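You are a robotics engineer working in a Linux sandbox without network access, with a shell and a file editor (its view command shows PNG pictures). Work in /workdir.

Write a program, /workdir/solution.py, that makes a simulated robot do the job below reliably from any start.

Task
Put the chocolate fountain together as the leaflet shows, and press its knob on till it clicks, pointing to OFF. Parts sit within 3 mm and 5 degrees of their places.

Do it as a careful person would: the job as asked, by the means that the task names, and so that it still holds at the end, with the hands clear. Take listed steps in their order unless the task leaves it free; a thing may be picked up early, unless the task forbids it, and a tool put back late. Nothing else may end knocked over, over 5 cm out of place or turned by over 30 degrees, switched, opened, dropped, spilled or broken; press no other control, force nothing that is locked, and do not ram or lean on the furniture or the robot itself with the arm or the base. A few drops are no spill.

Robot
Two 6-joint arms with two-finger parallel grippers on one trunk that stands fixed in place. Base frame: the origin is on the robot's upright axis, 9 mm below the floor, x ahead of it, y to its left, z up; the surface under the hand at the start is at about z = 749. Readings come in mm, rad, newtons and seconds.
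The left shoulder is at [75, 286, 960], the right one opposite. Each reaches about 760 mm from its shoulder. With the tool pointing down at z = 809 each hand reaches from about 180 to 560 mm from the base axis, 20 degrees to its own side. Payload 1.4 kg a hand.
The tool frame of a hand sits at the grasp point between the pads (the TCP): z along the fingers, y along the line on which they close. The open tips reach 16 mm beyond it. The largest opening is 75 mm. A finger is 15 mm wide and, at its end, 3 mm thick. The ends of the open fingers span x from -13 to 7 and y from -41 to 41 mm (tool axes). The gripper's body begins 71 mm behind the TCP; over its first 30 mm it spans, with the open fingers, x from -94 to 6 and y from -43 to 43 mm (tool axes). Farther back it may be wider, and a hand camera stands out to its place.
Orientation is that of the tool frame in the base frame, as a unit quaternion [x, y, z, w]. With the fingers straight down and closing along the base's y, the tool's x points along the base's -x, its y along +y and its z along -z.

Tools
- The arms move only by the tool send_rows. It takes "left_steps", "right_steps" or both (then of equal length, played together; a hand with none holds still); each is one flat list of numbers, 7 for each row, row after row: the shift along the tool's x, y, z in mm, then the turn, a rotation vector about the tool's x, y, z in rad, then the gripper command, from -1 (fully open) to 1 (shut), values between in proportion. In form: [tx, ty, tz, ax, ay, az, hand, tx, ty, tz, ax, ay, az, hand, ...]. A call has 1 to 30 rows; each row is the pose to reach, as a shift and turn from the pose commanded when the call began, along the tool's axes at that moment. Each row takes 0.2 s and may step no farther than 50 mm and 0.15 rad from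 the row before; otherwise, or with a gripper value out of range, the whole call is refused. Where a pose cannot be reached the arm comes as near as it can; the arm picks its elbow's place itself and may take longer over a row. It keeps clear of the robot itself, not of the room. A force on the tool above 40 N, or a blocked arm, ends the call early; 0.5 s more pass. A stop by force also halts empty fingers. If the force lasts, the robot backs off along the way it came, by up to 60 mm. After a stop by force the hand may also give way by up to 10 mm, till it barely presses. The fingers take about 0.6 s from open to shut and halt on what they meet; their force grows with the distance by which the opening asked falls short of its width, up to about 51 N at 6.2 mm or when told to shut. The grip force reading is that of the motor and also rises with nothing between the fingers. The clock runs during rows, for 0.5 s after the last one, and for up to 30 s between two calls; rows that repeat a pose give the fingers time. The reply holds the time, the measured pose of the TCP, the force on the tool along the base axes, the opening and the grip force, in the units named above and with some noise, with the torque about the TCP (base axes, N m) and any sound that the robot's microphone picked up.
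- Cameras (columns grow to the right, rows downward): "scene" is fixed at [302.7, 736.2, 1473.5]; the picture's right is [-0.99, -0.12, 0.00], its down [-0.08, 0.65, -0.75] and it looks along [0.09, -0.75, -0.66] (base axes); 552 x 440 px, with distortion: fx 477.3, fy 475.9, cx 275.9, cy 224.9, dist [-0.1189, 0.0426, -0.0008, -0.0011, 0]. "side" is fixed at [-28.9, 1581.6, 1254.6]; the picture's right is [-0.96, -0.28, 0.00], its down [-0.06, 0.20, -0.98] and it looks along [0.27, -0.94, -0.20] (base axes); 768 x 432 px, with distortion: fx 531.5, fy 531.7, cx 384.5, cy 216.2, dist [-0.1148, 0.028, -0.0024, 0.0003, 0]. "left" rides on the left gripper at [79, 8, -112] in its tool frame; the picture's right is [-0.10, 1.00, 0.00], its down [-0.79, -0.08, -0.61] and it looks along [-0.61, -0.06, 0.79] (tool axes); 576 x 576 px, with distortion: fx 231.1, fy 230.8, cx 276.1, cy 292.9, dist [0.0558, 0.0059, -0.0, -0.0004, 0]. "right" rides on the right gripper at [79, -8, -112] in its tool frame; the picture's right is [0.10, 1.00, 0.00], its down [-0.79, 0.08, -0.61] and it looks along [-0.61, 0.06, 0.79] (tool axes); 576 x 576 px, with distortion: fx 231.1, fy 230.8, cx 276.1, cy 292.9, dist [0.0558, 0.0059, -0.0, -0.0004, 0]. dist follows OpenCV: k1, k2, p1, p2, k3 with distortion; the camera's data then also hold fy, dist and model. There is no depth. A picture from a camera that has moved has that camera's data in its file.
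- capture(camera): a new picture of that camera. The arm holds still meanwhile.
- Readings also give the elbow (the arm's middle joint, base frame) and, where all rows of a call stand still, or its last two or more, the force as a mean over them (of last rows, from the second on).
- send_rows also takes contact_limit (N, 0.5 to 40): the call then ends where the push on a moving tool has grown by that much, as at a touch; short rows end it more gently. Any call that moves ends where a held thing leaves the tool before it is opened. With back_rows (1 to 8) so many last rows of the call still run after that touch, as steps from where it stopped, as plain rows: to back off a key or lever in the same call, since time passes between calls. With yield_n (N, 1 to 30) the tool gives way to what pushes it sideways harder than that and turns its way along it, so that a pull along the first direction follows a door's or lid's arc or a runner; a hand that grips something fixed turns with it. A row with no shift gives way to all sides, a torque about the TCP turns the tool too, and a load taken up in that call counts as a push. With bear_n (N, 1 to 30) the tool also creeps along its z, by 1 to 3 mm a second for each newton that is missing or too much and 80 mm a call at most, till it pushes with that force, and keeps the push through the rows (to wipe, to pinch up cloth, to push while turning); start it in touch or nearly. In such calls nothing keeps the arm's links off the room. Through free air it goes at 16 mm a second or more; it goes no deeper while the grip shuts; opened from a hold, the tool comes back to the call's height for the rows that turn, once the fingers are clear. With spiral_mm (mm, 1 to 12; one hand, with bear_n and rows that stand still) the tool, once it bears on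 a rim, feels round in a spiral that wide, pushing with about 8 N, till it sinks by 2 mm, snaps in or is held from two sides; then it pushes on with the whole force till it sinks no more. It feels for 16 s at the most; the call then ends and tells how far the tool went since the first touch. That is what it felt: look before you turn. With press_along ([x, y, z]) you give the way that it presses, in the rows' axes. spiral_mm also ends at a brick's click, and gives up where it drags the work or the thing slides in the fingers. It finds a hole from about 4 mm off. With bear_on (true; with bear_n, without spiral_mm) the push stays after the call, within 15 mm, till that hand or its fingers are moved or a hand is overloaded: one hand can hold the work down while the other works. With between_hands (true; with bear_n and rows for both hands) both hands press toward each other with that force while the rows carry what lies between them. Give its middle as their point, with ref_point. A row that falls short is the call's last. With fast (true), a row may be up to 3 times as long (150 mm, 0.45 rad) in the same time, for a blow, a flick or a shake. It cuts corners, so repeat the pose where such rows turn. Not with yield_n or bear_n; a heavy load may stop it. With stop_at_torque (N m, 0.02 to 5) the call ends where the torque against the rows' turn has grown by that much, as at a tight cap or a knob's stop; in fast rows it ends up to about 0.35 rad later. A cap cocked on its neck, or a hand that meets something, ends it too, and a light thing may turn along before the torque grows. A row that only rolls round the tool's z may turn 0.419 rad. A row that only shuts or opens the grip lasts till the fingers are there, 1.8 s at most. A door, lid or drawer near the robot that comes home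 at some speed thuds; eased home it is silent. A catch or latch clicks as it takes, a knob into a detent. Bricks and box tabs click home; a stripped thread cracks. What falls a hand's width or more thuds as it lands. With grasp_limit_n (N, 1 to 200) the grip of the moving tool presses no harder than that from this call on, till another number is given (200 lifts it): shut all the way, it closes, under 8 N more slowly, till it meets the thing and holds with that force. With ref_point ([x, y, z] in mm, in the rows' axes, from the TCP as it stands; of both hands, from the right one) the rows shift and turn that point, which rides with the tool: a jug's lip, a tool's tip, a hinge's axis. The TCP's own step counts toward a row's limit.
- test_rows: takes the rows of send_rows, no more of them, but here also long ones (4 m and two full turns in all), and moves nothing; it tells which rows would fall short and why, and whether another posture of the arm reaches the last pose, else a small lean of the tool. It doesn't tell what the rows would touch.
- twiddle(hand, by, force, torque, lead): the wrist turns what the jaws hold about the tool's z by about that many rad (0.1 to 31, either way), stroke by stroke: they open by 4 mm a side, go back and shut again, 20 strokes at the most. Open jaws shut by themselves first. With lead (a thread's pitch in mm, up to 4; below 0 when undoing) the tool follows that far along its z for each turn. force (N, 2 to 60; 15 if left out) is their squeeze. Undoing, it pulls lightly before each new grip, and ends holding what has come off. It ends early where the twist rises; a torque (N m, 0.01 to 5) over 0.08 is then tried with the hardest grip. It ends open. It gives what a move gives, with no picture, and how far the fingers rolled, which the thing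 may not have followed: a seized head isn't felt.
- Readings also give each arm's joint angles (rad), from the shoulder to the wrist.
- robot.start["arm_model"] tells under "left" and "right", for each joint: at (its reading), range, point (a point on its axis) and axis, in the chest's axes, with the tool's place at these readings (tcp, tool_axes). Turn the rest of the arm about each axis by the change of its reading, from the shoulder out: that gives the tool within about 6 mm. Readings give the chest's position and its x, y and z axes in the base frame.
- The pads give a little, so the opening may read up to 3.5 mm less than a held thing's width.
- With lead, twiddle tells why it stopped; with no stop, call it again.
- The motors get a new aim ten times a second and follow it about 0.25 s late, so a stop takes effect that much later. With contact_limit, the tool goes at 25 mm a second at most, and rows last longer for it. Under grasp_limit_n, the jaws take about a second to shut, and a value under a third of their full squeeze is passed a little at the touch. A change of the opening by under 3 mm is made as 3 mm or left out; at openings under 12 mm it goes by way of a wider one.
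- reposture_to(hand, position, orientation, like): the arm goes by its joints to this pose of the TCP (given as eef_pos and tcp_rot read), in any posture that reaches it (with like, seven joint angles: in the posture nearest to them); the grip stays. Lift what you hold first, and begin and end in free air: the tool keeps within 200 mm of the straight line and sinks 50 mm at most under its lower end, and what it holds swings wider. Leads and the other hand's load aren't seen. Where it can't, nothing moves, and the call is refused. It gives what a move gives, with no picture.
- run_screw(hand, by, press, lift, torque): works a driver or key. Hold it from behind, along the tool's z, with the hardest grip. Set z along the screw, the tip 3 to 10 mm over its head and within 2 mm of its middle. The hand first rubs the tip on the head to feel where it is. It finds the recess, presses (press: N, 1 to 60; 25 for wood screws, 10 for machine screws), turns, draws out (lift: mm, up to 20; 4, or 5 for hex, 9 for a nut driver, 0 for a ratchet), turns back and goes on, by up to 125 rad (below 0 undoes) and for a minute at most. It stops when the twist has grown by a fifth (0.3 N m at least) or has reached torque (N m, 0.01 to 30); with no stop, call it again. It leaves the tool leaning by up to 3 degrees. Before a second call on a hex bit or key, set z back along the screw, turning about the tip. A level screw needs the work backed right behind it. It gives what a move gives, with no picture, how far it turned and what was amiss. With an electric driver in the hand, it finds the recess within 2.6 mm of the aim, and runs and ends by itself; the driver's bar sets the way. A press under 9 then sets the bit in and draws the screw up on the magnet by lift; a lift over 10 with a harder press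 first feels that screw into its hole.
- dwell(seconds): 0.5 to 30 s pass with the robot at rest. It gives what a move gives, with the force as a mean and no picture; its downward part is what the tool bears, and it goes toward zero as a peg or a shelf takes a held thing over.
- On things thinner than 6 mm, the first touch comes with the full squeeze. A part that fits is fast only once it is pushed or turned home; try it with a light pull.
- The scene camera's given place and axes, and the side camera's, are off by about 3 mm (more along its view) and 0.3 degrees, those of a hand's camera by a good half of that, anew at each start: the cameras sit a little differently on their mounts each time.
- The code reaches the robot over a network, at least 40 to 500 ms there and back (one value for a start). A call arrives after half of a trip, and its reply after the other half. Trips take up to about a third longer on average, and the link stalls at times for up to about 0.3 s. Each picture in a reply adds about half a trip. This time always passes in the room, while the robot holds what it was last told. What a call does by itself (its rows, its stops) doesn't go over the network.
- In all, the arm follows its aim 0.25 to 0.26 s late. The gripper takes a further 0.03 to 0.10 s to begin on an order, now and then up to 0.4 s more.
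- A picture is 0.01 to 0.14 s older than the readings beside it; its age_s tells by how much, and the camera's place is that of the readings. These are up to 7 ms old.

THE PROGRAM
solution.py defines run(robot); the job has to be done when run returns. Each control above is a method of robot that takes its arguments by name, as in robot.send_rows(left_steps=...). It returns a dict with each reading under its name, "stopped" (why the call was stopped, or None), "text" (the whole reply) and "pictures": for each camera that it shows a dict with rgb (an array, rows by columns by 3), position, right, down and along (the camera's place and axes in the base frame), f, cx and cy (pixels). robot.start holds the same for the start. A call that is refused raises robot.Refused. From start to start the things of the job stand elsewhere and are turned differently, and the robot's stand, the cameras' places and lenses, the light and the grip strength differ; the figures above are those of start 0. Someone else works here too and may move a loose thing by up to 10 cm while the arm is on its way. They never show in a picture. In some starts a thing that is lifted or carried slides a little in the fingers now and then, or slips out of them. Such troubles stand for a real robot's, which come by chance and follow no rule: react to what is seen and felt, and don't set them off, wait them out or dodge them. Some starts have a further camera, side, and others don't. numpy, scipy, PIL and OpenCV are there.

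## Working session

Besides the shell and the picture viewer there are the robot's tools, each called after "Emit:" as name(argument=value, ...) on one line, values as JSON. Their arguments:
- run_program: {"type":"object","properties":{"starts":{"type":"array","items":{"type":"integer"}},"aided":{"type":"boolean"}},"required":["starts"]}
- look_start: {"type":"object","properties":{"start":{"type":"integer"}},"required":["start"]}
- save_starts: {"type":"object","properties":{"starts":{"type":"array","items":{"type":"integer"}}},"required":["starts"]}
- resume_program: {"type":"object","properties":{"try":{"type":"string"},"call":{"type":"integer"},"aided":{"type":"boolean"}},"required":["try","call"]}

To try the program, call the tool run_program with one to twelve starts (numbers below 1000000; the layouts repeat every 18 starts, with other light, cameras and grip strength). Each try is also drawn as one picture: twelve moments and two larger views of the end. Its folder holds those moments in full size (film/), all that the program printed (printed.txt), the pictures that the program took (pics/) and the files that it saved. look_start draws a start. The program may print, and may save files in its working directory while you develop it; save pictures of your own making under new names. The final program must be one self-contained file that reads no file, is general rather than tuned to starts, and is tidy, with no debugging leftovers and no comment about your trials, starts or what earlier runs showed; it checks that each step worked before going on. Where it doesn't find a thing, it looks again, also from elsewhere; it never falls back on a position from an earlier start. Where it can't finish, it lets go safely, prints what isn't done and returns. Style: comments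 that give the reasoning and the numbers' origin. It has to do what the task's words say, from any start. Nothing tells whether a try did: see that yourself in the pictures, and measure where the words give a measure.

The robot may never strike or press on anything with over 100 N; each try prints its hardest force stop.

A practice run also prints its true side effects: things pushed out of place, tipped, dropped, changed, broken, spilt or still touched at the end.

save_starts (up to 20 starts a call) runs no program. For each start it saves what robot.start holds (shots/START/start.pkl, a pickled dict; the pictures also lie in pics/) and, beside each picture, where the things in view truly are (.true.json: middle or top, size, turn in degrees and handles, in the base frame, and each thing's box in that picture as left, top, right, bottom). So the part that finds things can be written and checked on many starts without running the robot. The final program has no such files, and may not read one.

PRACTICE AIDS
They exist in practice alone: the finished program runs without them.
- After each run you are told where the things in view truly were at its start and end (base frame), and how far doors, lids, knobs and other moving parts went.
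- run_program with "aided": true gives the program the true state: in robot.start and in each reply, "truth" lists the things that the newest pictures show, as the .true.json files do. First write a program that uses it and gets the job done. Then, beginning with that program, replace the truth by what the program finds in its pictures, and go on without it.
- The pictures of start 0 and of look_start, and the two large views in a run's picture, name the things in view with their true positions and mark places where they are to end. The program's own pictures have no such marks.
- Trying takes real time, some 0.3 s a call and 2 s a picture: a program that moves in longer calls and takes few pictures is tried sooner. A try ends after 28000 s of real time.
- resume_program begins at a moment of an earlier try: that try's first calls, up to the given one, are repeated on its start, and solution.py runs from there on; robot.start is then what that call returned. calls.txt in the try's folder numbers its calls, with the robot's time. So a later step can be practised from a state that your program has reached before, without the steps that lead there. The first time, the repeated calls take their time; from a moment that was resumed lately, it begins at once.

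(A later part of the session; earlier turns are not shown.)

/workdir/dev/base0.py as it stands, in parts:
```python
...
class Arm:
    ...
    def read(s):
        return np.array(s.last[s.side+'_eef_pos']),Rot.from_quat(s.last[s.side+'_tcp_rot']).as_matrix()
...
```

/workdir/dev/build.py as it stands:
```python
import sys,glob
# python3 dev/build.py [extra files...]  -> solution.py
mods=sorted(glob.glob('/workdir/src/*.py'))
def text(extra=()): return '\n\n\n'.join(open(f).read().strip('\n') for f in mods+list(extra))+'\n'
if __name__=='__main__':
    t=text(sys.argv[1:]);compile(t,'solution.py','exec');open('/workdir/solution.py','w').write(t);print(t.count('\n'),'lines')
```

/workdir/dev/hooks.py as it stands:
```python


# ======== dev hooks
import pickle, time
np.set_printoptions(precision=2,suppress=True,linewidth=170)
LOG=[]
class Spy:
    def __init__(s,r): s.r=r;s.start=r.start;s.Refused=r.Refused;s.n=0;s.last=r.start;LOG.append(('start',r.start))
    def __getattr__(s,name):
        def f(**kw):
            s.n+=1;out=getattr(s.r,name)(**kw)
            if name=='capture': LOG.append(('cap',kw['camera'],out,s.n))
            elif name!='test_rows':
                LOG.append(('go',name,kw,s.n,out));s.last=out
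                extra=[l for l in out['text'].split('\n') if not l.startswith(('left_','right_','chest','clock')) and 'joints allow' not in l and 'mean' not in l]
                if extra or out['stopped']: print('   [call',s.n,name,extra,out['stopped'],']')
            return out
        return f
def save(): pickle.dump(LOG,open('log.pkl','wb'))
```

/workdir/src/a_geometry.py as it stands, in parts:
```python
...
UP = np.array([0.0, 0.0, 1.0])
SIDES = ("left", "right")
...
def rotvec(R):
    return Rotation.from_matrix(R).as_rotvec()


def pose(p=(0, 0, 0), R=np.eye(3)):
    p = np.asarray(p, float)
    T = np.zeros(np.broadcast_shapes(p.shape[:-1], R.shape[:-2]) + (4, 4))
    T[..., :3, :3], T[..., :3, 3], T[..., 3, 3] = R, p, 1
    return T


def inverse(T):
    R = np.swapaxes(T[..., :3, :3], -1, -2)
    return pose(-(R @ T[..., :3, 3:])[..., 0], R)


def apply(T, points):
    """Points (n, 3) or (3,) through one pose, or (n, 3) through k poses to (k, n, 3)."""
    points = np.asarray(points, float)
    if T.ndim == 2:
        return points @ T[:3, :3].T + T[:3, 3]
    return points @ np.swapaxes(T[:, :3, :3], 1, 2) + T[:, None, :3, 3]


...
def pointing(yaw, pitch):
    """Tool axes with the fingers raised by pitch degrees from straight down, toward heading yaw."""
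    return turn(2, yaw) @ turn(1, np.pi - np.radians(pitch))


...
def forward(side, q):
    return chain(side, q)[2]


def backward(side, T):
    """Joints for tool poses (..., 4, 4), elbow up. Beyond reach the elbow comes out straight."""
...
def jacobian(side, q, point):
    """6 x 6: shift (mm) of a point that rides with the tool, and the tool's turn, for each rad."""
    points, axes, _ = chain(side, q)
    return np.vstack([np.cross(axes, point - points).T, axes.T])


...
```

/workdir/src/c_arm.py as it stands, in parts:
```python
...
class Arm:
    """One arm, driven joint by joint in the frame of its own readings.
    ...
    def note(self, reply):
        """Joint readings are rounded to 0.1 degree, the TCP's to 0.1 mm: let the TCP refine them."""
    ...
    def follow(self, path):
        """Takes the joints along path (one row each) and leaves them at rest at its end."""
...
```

View /workdir/tmp/a.png

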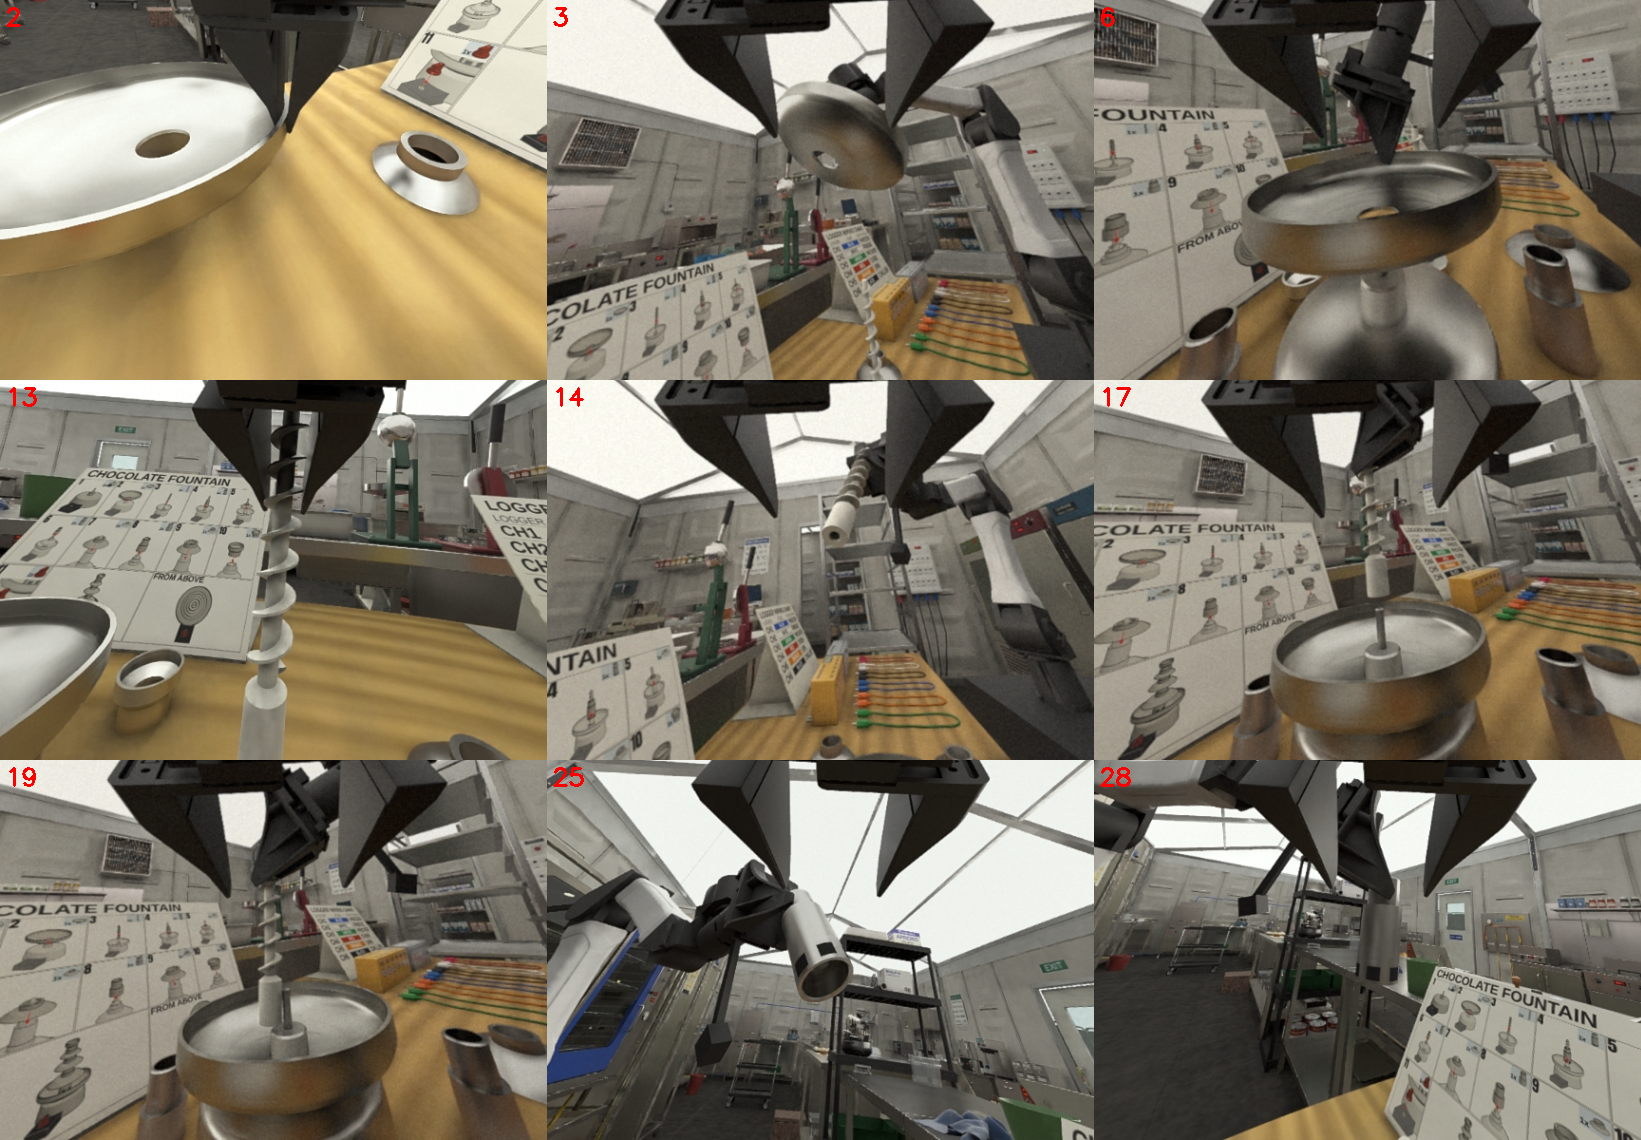

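```bash
cd /workdir
cat > tmp/e9.py <<'EOF'
def run(robot):
    robot=Spy(robot)
    try: main(robot)
    except Exception:
        import traceback;print(traceback.format_exc())
    save();print('\n'*3000)
def main(robot):
    arms={s:Arm(robot,s) for s in SIDES};rng=np.random.default_rng(0)
    def both(aims):
        kw={}
        for s,A in arms.items():
            st=inverse(forward(s,A.aim))@forward(s,aims);kw[s+'_steps']=np.c_[st[:,:3,3],rotvec(st[:,:3,:3]),-np.ones(len(st))].ravel().tolist();A.aim=aims[-1]
        r=robot.send_rows(**kw)
        for A in arms.values(): A.note(r)
    q0=backward('left',pose((520,300,1000),pointing(0,55)))
    for A in arms.values(): A.follow(np.linspace(A.q,q0,15)[1:])
    B=np.array([.005,.022,-.016,-.019,.013,.011])
    for name,amp in [('a 1.6-0.8 x10',np.linspace(1.6,.8,10)),('b 2.2-1 x10',np.linspace(2.2,1,10)),('c 2.2-1 x20',np.linspace(2.2,1,20)),('d 1.6 const x10',np.r_[np.full(9,1.6),1.3])]:
        E={s:[] for s in SIDES}
        for k in range(9):
            g=q0+rng.uniform(-.015,.015,6)
            both(np.vstack([g,g+(amp*(-1)**np.arange(len(amp)))[:,None]*B,g]))
            for s,A in arms.items(): E[s].append(np.r_[1000*(A.q-g),forward(s,A.q)[:3,3]-forward(s,g)[:3,3]])
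        for s in SIDES: print(name,s,'mean',np.mean(E[s],0).round(1),'sd',np.std(E[s],0).round(1))
    for a in (1,1.3,1.6,2,2.4):
        amp=np.full(5,a);both(np.vstack([q0+(amp*(-1)**np.arange(len(amp)))[:,None]*B,q0]));u={s:A.q for s,A in arms.items()}
        both(np.vstack([q0-(amp*(-1)**np.arange(len(amp)))[:,None]*B,q0]))
        print('swing',a,[(1000*(u[s]-A.q)).round(1) for s,A in arms.items()])
EOF
python3 dev/build.py dev/hooks.py dev/stub.py tmp/e9.py
```

```text
695 lines
```

Emit:
run_program(starts=[0,1,3], aided=true)

```text
start 0: the program ran to its end; ended at 158 s after 48 calls; force stops 0; side effects: none; picture: runs/015_start0/film.png
truly, at the start (base frame, mm): fountain base middle [359.0, -74.0, 814.0], turned -95.0 degrees; fountain basin middle [361.0, 191.0, 769.0], turned -26.0 degrees; long column tube middle [202.0, -81.0, 799.0], turned -100.0 degrees; large fountain tier middle [242.0, -351.0, 767.0], turned -88.0 degrees; medium column tube middle [278.0, -194.0, 787.0], turned -151.0 degrees; medium fountain tier middle [470.0, -423.0, 765.0], turned 55.0 degrees; short column tube middle [540.0, -43.0, 779.0], turned -142.0 degrees; small fountain tier middle [541.0, 68.0, 763.0], turned -15.0 degrees; fountain crown middle [540.0, -148.0, 767.0], turned 36.0 degrees; fountain auger middle [414.0, -263.0, 855.0], turned -59.0 degrees; fountain knob middle [253.0, 42.0, 761.0], turned -71.0 degrees; drying peg middle [414.0, -263.0, 767.0], turned -59.0 degrees; green plug middle [399.0, -544.0, 757.0], turned -95.0 degrees; green lead middle [259.0, -557.0, 752.0]; green plug middle [394.0, -596.0, 757.0], turned -95.0 degrees
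truly, at the end (base frame, mm): fountain base middle [359.0, -74.0, 814.0], turned -95.0 degrees; fountain basin middle [361.0, 191.0, 769.0], turned -26.0 degrees; long column tube middle [202.0, -81.0, 799.0], turned -100.0 degrees; large fountain tier middle [242.0, -351.0, 767.0], turned -88.0 degrees; medium column tube middle [278.0, -194.0, 787.0], turned -151.0 degrees; medium fountain tier middle [470.0, -423.0, 765.0], turned 55.0 degrees; short column tube middle [540.0, -43.0, 779.0], turned -142.0 degrees; small fountain tier middle [541.0, 68.0, 763.0], turned -15.0 degrees; fountain crown middle [540.0, -148.0, 767.0], turned 36.0 degrees; fountain auger middle [414.0, -263.0, 855.0], turned -59.0 degrees; fountain knob middle [253.0, 42.0, 761.0], turned -71.0 degrees; drying peg middle [414.0, -263.0, 767.0], turned -59.0 degrees; green plug middle [399.0, -544.0, 757.0], turned -95.0 degrees; fountain leaflet middle [723.0, -39.0, 882.0], turned -97.0 degrees; green plug middle [394.0, -596.0, 757.0], turned -95.0 degrees; orange half middle [920.0, -305.0, 913.0], turned -82.0 degrees

start 1: the program ran to its end; ended at 162 s after 48 calls; force stops 0; side effects: none; picture: runs/015_start1/film.png
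truly, at the start (base frame, mm): fountain base middle [479.0, -224.0, 801.0], turned -99.0 degrees; fountain basin middle [369.0, 45.0, 756.0], turned 106.0 degrees; long column tube middle [524.0, -45.0, 786.0], turned -158.0 degrees; large fountain tier middle [274.0, -520.0, 754.0], turned -173.0 degrees; medium column tube middle [570.0, -545.0, 774.0], turned 174.0 degrees; medium fountain tier middle [445.0, -470.0, 752.0], turned -99.0 degrees; short column tube middle [361.0, -355.0, 766.0], turned -6.0 degrees; small fountain tier middle [578.0, 56.0, 750.0], turned 80.0 degrees; fountain crown middle [446.0, -358.0, 754.0], turned -91.0 degrees; fountain auger middle [573.0, -391.0, 842.0], turned -71.0 degrees; fountain knob middle [300.0, -178.0, 748.0], turned 4.0 degrees; green lead middle [292.0, -668.0, 739.0]; orange lead middle [275.0, -775.0, 739.0]; green plug middle [432.0, -664.0, 744.0], turned -99.0 degrees; green plug middle [424.0, -716.0, 744.0], turned -99.0 degrees; orange plug middle [415.0, -771.0, 744.0], turned -99.0 degrees
truly, at the end (base frame, mm): fountain base middle [479.0, -224.0, 801.0], turned -99.0 degrees; fountain basin middle [369.0, 45.0, 756.0], turned 106.0 degrees; long column tube middle [524.0, -45.0, 786.0], turned -158.0 degrees; large fountain tier middle [274.0, -520.0, 754.0], turned -173.0 degrees; medium column tube middle [570.0, -545.0, 774.0], turned 174.0 degrees; medium fountain tier middle [445.0, -470.0, 752.0], turned -99.0 degrees; short column tube middle [361.0, -355.0, 766.0], turned -6.0 degrees; small fountain tier middle [578.0, 56.0, 750.0], turned 80.0 degrees; fountain crown middle [446.0, -358.0, 754.0], turned -91.0 degrees; fountain auger middle [573.0, -391.0, 842.0], turned -71.0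 degrees; fountain knob middle [300.0, -178.0, 748.0], turned 4.0 degrees; drying peg middle [573.0, -391.0, 754.0], turned -71.0 degrees; fountain leaflet middle [766.0, -111.0, 869.0], turned -99.0 degrees; green plug middle [432.0, -664.0, 744.0], turned -99.0 degrees

start 3: the program ran to its end; ended at 166 s after 48 calls; force stops 0; side effects: none; picture: runs/015_start3/film.png
truly, at the start (base frame, mm): fountain base middle [370.0, 138.0, 809.0], turned -78.0 degrees; fountain basin middle [304.0, 326.0, 764.0], turned 14.0 degrees; long column tube middle [538.0, 194.0, 794.0], turned 72.0 degrees; large fountain tier middle [339.0, -257.0, 762.0], turned -3.0 degrees; medium column tube middle [558.0, 17.0, 782.0], turned 134.0 degrees; medium fountain tier middle [426.0, -44.0, 760.0], turned -94.0 degrees; short column tube middle [319.0, -76.0, 774.0], turned -49.0 degrees; small fountain tier middle [515.0, 366.0, 758.0], turned -172.0 degrees; fountain crown middle [702.0, -62.0, 762.0], turned -169.0 degrees; fountain auger middle [609.0, -85.0, 850.0], turned -79.0 degrees; fountain knob middle [244.0, -22.0, 756.0], turned 126.0 degrees; green lead middle [423.0, -372.0, 747.0]; drying peg middle [609.0, -85.0, 762.0], turned -79.0 degrees
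truly, at the end (base frame, mm): fountain base middle [370.0, 138.0, 809.0], turned -78.0 degrees; fountain basin middle [304.0, 326.0, 764.0], turned 14.0 degrees; long column tube middle [538.0, 194.0, 794.0], turned 72.0 degrees; large fountain tier middle [339.0, -257.0, 762.0], turned -3.0 degrees; medium column tube middle [558.0, 17.0, 782.0], turned 134.0 degrees; medium fountain tier middle [426.0, -44.0, 760.0], turned -94.0 degrees; short column tube middle [319.0, -76.0, 774.0], turned -49.0 degrees; small fountain tier middle [515.0, 366.0, 758.0], turned -172.0 degrees; fountain crown middle [702.0, -62.0, 762.0], turned -169.0 degrees; fountain auger middle [609.0, -85.0, 850.0], turned -79.0 degrees; fountain knob middle [244.0, -22.0, 756.0], turned 126.0 degrees; green plug middle [553.0, -320.0, 752.0], turned -79.0 degrees; fountain leaflet middle [708.0, 309.0, 877.0], turned -78.0 degrees; green plug middle [563.0, -370.0, 752.0], turned -79.0 degrees; green lead middle [423.0, -372.0, 747.0]; orange plug middle [574.0, -425.0, 752.0], turned -79.0 degrees
truly, parts that move: date tag printer roll cover turns from 0 (shut) to 100 (open) degrees: -0 at the start, -0 to -0 on the way, -0 at the end
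```

```bash
cd /workdir; for r in $(ls -d runs/* | tail -3); do echo $r; grep -v '^$' $r/printed.txt | cut -c1-190; done
```

```text
runs/015_start0
a 1.6-0.8 x10 left mean [ 0.5  5.3  4.6 -1.   0.4  1.9 -0.6  0.3 -4.1] sd [1.7 2.8 5.5 7.5 3.7 4.2 1.2 0.7 2.3]
a 1.6-0.8 x10 right mean [-0.1  7.3  0.8 -3.5 -0.1  0.7  0.8 -0.  -3. ] sd [2.2 4.5 5.7 5.4 3.1 3.3 1.4 1.2 2.3]
b 2.2-1 x10 left mean [ 0.3  5.8 -0.  -1.6  0.4  2.8  0.5  0.2 -2.3] sd [1.9 2.9 3.1 2.  3.3 2.9 0.7 0.5 0.9]
b 2.2-1 x10 right mean [ 0.5  4.9  4.3 -2.7  0.1  0.7 -0.3  0.2 -3.5] sd [2.5 1.5 3.6 2.5 3.7 3.  0.6 0.9 1.2]
c 2.2-1 x20 left mean [-0.4  2.9  2.8 -0.1 -0.7  1.5 -0.5  0.  -2.5] sd [2.8 3.4 3.3 1.8 3.6 2.  0.7 0.7 1.5]
c 2.2-1 x20 right mean [-0.9  5.5  3.2 -2.4 -0.6  1.8 -0.1 -0.2 -3.3] sd [1.6 2.2 2.7 2.  2.8 1.6 0.5 0.4 1.2]
d 1.6 const x10 left mean [-0.2  4.6  3.4 -1.6  0.2  0.5 -0.3 -0.1 -3.2] sd [2.2 2.2 4.7 3.  2.8 3.4 0.8 0.7 1.8]
d 1.6 const x10 right mean [-1.3  4.4  3.2 -2.7 -0.8 -0.1 -0.1 -0.4 -2.8] sd [2.5 4.2 3.2 3.3 2.1 3.6 0.9 1.1 1.9]
swing 1 [array([ 0.8,  0.3, -8. ,  0.1,  0.7,  0.3]), array([ -2.4,   0.6, -11.9,  -1.1,  -0.8,  -0.2])]
swing 1.3 [array([ 0.2,  0.9, -0.2,  0.1,  0. ,  0.1]), array([-0.9,  0.5, -0.5,  0. ,  0.8,  0.2])]
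swing 1.6 [array([-1.2,  2.4, -0.9, -0.6,  0.5,  0.2]), array([-1.2,  3.8, -4.3,  0.1,  0.9,  2.4])]
swing 2 [array([ 6.7, 10.2, -2. , -7.1,  7.8, 10. ]), array([-0.8,  3.3, -1.4, -8.4,  6.2,  2.1])]
swing 2.4 [array([ 2.1,  7.5, -6.7, -8.6,  7.2,  4.9]), array([ -0.1,  12.5,  -5.1, -13.2,   7.1,   5.6])]
runs/015_start1
a 1.6-0.8 x10 left mean [ 1.1  5.   0.9 -0.7 -0.2  0.3  0.2  0.5 -2.5] sd [2.6 2.8 5.4 4.6 2.3 2.9 1.4 1.4 2.8]
a 1.6-0.8 x10 right mean [-0.7  4.1  1.6  0.5  0.1  1.2 -0.3 -0.3 -2.6] sd [1.9 4.8 6.1 6.  3.1 2.2 1.8 1.  4.5]
b 2.2-1 x10 left mean [-0.1  5.9  1.2 -2.6 -1.3 -0.2  0.4  0.1 -2.6] sd [1.9 2.  4.  2.5 1.3 2.4 0.8 0.9 1.9]
b 2.2-1 x10 right mean [-1.5  5.6  1.9 -3.7  0.5  0.8  0.4 -0.7 -2.6] sd [1.5 2.2 4.  3.1 2.1 0.9 0.7 0.6 1. ]
c 2.2-1 x20 left mean [-0.2  3.7  1.2 -1.9 -0.8  0.   0.2  0.  -1.8] sd [1.7 2.  2.6 3.1 1.3 1.1 0.6 0.7 0.7]
c 2.2-1 x20 right mean [-0.1  6.   1.  -0.4 -0.   0.3  0.1 -0.  -3. ] sd [1.6 2.4 2.8 3.3 1.7 1.  0.5 0.6 1.1]
d 1.6 const x10 left mean [-0.9  4.9  3.  -1.2 -1.3 -0.9 -0.3 -0.2 -3.2] sd [2.8 3.1 5.2 4.7 1.7 1.6 0.9 1.2 2.4]
d 1.6 const x10 right mean [-0.4  4.3  5.  -1.6  1.3  0.3 -0.7 -0.4 -3.7] sd [1.4 3.2 5.3 4.  2.  1.8 1.  0.4 2.5]
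swing 1 [array([-0.3,  0.3, -2.2,  0.4, -0.8,  0.3]), array([ 0.6, -0. ,  0. ,  0. ,  1.2,  0.2])]
swing 1.3 [array([-0.2,  0.4, -1.5, -1. , -0.4,  0. ]), array([ 2.1,  0. ,  0.4,  0. , -0.1,  1.1])]
swing 1.6 [array([ 1.4,  0.7,  1.3, -4.1,  6.8,  3.6]), array([ 1.4,  0.3, -3. , -0.7,  2.8,  1.3])]
swing 2 [array([ 2.4,  5.2, -0.6, -7.3, 11.7,  5.3]), array([-1.1,  5.7, -3.5, -4.5,  2.5,  5.7])]
swing 2.4 [array([-0.6, 14.5, -9.3, -5.3,  6.3,  6.3]), array([ 4.3, 12.7, -4.9, -9.6,  9.2,  9.3])]
runs/015_start3
a 1.6-0.8 x10 left mean [ 1.1  5.2  1.  -1.6 -0.1  1.1  0.3  0.6 -2.5] sd [2.5 2.8 4.4 3.  3.3 4.  1.  1.1 2.8]
a 1.6-0.8 x10 right mean [-1.   3.5  3.6 -1.1  0.4  0.5 -0.5 -0.5 -2.9] sd [2.4 3.9 4.5 5.  2.6 4.1 1.1 1.4 3. ]
b 2.2-1 x10 left mean [-0.8  5.8  1.2 -2.2  0.1  0.5  0.3 -0.3 -2.7] sd [1.8 1.4 3.3 3.1 1.8 2.4 0.8 0.8 1.4]
b 2.2-1 x10 right mean [-0.6  5.6  3.2 -3.5  1.3  1.6  0.1 -0.4 -3.2] sd [1.5 1.6 3.3 2.8 1.8 2.5 0.4 0.7 1.4]
c 2.2-1 x20 left mean [ 1.   4.4  2.1 -1.6 -0.2  0.6 -0.   0.5 -2.5] sd [1.7 1.3 3.1 3.3 1.8 1.8 0.5 0.7 0.8]
c 2.2-1 x20 right mean [-0.   4.5  2.5 -1.4  0.2  1.5 -0.1  0.  -2.8] sd [1.  2.1 2.8 1.2 1.7 1.6 0.6 0.5 1.1]
d 1.6 const x10 left mean [ 0.3  4.3  4.6 -2.1 -0.6 -0.4 -0.5  0.2 -3.5] sd [2.6 2.5 3.9 2.4 2.5 2.6 0.7 0.9 1.9]
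d 1.6 const x10 right mean [-0.7  3.5  4.4 -0.8 -0.1 -0.1 -0.7 -0.3 -3.2] sd [1.6 2.9 2.5 4.3 2.8 3.8 0.8 0.5 1.3]
swing 1 [array([-1.3,  0.3, -0.3,  0.2, -1.4,  0.6]), array([-2. ,  0.3, -4.9,  0.2, -2.4, -0.2])]
swing 1.3 [array([ 3.1,  0.6, -0.3, -0.4, -0.1,  0.5]), array([ 0.9, -1. , -1. , -2. , -0.7,  0.8])]
swing 1.6 [array([-2.4,  3.6, -6.8, -3.8,  0.1,  2.6]), array([ 1.4,  1.4, -0.7, -3.7,  5.4, -0.5])]
swing 2 [array([ 3.4,  6.9, -9.7,  0.4,  6.3,  4.8]), array([  2. ,  13.3,  -5.4, -11.7,   5.5,   4.4])]
swing 2.4 [array([  2.7,  15.8,  -4.5, -14.8,   5.6,   2.2]), array([  2.8,  19.9,  -8.2, -18.2,   6.2,   2.2])]
```

```bash
cd /workdir
python3 - <<'EOF'
s=open('/workdir/tmp/e9.py').read()
i=s.index("    B=np.array")
s=s[:i]+'''    B0=np.array([.005,.022,.016,.019,.013,.011]);J=jacobian('left',q0,forward('left',q0)[:3,3]);print(J*B0)
    alt=lambda a,b,n:np.linspace(a,b,n)*(-1)**np.arange(n)
    foot=apply(inverse(forward('left',q0)),forward('left',q0)[:3,3]-100*UP)
    for name,sg,amp in [('+--+++',[1,1,-1,-1,1,1],alt(2.2,1,20)),('+-+ +--',[1,1,-1,1,-1,-1],alt(2.2,1,20)),('+-+ +-+',[1,1,-1,1,-1,1],alt(2.2,1,20)),('+-- +--',[1,1,-1,-1,-1,-1],alt(2.2,1,20)),
        ('to zero',[1.5,1,-1,-1,-1,-1],np.r_[alt(2.2,1.2,16),alt(1,.2,6)]),('two rows',[1,1,-1,1,-1,-1],np.repeat(alt(1.5,.8,11),2)),('sine',[1,1,-1,1,-1,-1],np.c_[alt(1.8,1,11),np.zeros(11)].ravel())]:
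        E=[]
        for k in range(7):
            g=q0+rng.uniform(-.008,.008,6)
            both(np.vstack([g+amp[:,None]*B0*sg,g]))
            for s,A in arms.items(): E.append(np.r_[1000*(A.q-g),forward(s,A.q)[:3,3]-forward(s,g)[:3,3],(apply(forward(s,A.q),foot)-apply(forward(s,g),foot))[:2]])
        print(f'{name:9s}','mean',np.mean(E,0).round(1),'sd',np.std(E,0).round(1))
'''
open('/workdir/tmp/e10.py','w').write(s)
EOF
python3 dev/build.py dev/hooks.py dev/stub.py tmp/e10.py
```

```text
694 lines
```

Emit:
run_program(starts=[4,8], aided=true)

```text
start 4: the program ran to its end; ended at 261 s after 51 calls; force stops 0; side effects: none; picture: runs/016_start4/film.png
truly, at the start (base frame, mm): fountain base middle [420.0, -133.0, 800.0], turned -95.0 degrees; fountain basin middle [298.0, 133.0, 755.0], turned -46.0 degrees; long column tube middle [551.0, -296.0, 785.0], turned -108.0 degrees; large fountain tier middle [220.0, -414.0, 753.0], turned 25.0 degrees; medium column tube middle [341.0, -257.0, 773.0], turned -98.0 degrees; medium fountain tier middle [402.0, -382.0, 751.0], turned -115.0 degrees; short column tube middle [239.0, -201.0, 765.0], turned 111.0 degrees; small fountain tier middle [530.0, 80.0, 749.0], turned -11.0 degrees; fountain crown middle [487.0, -518.0, 753.0], turned -127.0 degrees; fountain auger middle [531.0, -373.0, 841.0], turned -94.0 degrees; fountain knob middle [243.0, -109.0, 747.0], turned -65.0 degrees; drying peg middle [531.0, -373.0, 753.0], turned -94.0 degrees; green lead middle [246.0, -607.0, 738.0]; green plug middle [386.0, -596.0, 743.0], turned -96.0 degrees
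truly, at the end (base frame, mm): fountain base middle [420.0, -133.0, 800.0], turned -95.0 degrees; fountain basin middle [298.0, 133.0, 755.0], turned -46.0 degrees; long column tube middle [551.0, -296.0, 785.0], turned -108.0 degrees; large fountain tier middle [220.0, -414.0, 753.0], turned 25.0 degrees; medium column tube middle [341.0, -257.0, 773.0], turned -98.0 degrees; medium fountain tier middle [402.0, -382.0, 751.0], turned -115.0 degrees; short column tube middle [239.0, -201.0, 765.0], turned 111.0 degrees; small fountain tier middle [530.0, 80.0, 749.0], turned -11.0 degrees; fountain crown middle [487.0, -518.0, 753.0], turned -127.0 degrees; fountain auger middle [531.0, -373.0, 841.0], turned -94.0 degrees; fountain knob middle [243.0, -109.0, 747.0], turned -65.0 degrees; drying peg middle [531.0, -373.0, 753.0], turned -94.0 degrees; fountain leaflet middle [713.0, -29.0, 868.0], turned -96.0 degrees; orange half middle [911.0, -366.0, 899.0], turned -83.0 degrees; green plug middle [386.0, -596.0, 743.0], turned -96.0 degrees; orange half middle [920.0, -276.0, 899.0], turned 84.0 degrees

start 8: the program ran to its end; ended at 255 s after 51 calls; force stops 0; side effects: none; picture: runs/016_start8/film.png
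truly, at the start (base frame, mm): fountain base middle [452.0, -126.0, 800.0], turned -106.0 degrees; fountain basin middle [461.0, 135.0, 756.0], turned -102.0 degrees; long column tube middle [589.0, 53.0, 786.0], turned -92.0 degrees; large fountain tier middle [276.0, -327.0, 754.0], turned -100.0 degrees; medium column tube middle [256.0, -174.0, 774.0], turned -2.0 degrees; medium fountain tier middle [470.0, -451.0, 752.0], turned -42.0 degrees; short column tube middle [281.0, -53.0, 766.0], turned 31.0 degrees; small fountain tier middle [632.0, 179.0, 750.0], turned -105.0 degrees; fountain crown middle [582.0, -304.0, 754.0], turned 2.0 degrees; fountain auger middle [471.0, -286.0, 842.0], turned -77.0 degrees; fountain knob middle [307.0, 101.0, 748.0], turned 66.0 degrees; drying peg middle [471.0, -286.0, 754.0], turned -77.0 degrees; green lead middle [275.0, -560.0, 739.0]; green plug middle [415.0, -565.0, 743.0], turned -103.0 degrees
truly, at the end (base frame, mm): fountain base middle [452.0, -126.0, 800.0], turned -106.0 degrees; fountain basin middle [461.0, 135.0, 756.0], turned -102.0 degrees; long column tube middle [589.0, 53.0, 786.0], turned -92.0 degrees; large fountain tier middle [276.0, -327.0, 754.0], turned -100.0 degrees; medium column tube middle [256.0, -174.0, 774.0], turned -2.0 degrees; medium fountain tier middle [470.0, -451.0, 752.0], turned -42.0 degrees; short column tube middle [281.0, -53.0, 766.0], turned 31.0 degrees; small fountain tier middle [632.0, 179.0, 750.0], turned -105.0 degrees; fountain crown middle [582.0, -304.0, 754.0], turned 2.0 degrees; fountain auger middle [471.0, -286.0, 842.0], turned -77.0 degrees; fountain knob middle [307.0, 101.0, 748.0], turned 66.0 degrees; drying peg middle [471.0, -286.0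, 754.0], turned -77.0 degrees; green plug middle [415.0, -565.0, 743.0], turned -103.0 degrees; fountain leaflet middle [810.0, -62.0, 868.0], turned -105.0 degrees; green plug middle [404.0, -615.0, 743.0], turned -103.0 degrees; green lead middle [275.0, -560.0, 739.0]
```

```bash
cd /workdir; for r in $(ls -d runs/* | tail -2); do echo $r; grep -v '^$' $r/printed.txt | cut -c1-190; done
```

```text
runs/016_start4
[[ 0.    0.88 -3.57 -3.3   0.    0.  ]
 [ 2.3   0.    0.    0.   -2.16  0.48]
 [ 0.   -9.68 -6.7  -3.26 -0.    0.  ]
 [ 0.   -0.   -0.   -0.   -0.01  0.01]
 [ 0.    0.02  0.02  0.02  0.    0.  ]
 [ 0.01  0.    0.    0.   -0.01 -0.01]]
+--+++    mean [-0.1  4.1  3.7 -1.7  0.   0.6 -0.4 -0.  -3.1 -1.   0. ] sd [1.3 1.9 3.4 2.5 1.3 1.6 0.9 0.5 1.6 1.2 0.5]
+-+ +--   mean [ 0.3  3.3  3.5  1.5 -0.9 -1.4 -0.9  0.2 -3.2 -1.7  0.2] sd [1.2 2.  3.4 1.8 1.  1.4 0.7 0.7 0.8 0.9 0.7]
+-+ +-+   mean [ 0.3  4.   2.7  2.4  0.2  0.1 -0.9  0.1 -3.3 -1.8  0.1] sd [1.7 1.9 2.7 2.4 2.  1.9 0.6 0.8 1.1 0.8 0.9]
+-- +--   mean [-0.3  2.9  3.   0.4 -1.3 -1.7 -0.6  0.  -2.6 -1.2 -0.1] sd [2.2 2.5 2.9 1.7 2.1 1.2 0.7 0.9 0.7 0.8 0.9]
to zero   mean [ 1.1  3.   3.3  0.9 -0.9 -1.2 -0.8  0.6 -2.8 -1.5  0.5] sd [1.3 2.9 3.5 2.2 2.  1.5 0.8 0.5 1.1 1.  0.5]
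two rows  mean [-0.5  3.1  2.6  3.3 -1.6 -1.9 -1.1 -0.  -3.  -2.  -0.1] sd [1.5 2.4 2.7 3.1 1.3 1.4 0.5 0.6 0.8 0.6 0.6]
sine      mean [-1.3  2.7  3.6  1.7 -1.9 -1.4 -1.  -0.4 -3.  -1.8 -0.4] sd [1.5 1.2 1.8 1.3 0.7 1.5 0.5 0.7 0.6 0.6 0.6]
runs/016_start8
[[ 0.    0.88 -3.57 -3.3   0.    0.  ]
 [ 2.3   0.    0.    0.   -2.16  0.48]
 [ 0.   -9.68 -6.7  -3.26 -0.    0.  ]
 [ 0.   -0.   -0.   -0.   -0.01  0.01]
 [ 0.    0.02  0.02  0.02  0.    0.  ]
 [ 0.01  0.    0.    0.   -0.01 -0.01]]
+--+++    mean [ 0.1  4.6  2.2 -0.3 -1.   0.2 -0.3  0.2 -2.9 -0.9  0.3] sd [1.8 2.  3.3 2.7 1.7 1.7 0.7 0.8 1.1 1.  0.8]
+-+ +--   mean [ 0.9  4.3  1.8  1.5 -1.3 -0.3 -0.5  0.6 -2.9 -1.3  0.7] sd [2.1 2.2 2.3 2.2 1.9 1.3 0.4 0.9 1.  0.5 0.9]
+-+ +-+   mean [ 0.9  3.7  2.6  2.2 -0.6 -0.3 -0.8  0.5 -3.1 -1.7  0.5] sd [2.2 2.  2.8 2.3 1.4 1.2 0.6 1.1 0.9 0.8 1.1]
+-- +--   mean [ 0.2  3.7  3.2  2.  -0.6  0.1 -0.9  0.2 -3.3 -1.8  0.3] sd [2.4 2.2 2.5 2.8 0.8 1.2 0.6 1.  1.1 0.8 1. ]
to zero   mean [ 1.2  3.6  1.9  1.2 -1.  -0.7 -0.5  0.7 -2.6 -1.2  0.7] sd [1.3 2.  2.5 2.7 1.9 1.8 0.5 0.5 0.9 0.6 0.5]
two rows  mean [-0.7  2.5  0.3  3.7 -1.7 -0.4 -0.6 -0.  -1.9 -1.3  0. ] sd [1.3 1.8 2.6 2.3 2.  1.3 0.5 0.7 0.6 0.6 0.7]
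sine      mean [-1.   1.4  3.4  1.9 -2.2 -0.2 -1.  -0.1 -2.3 -1.7  0. ] sd [1.7 1.1 1.3 1.5 1.2 1.  0.4 0.7 0.5 0.5 0.8]
```

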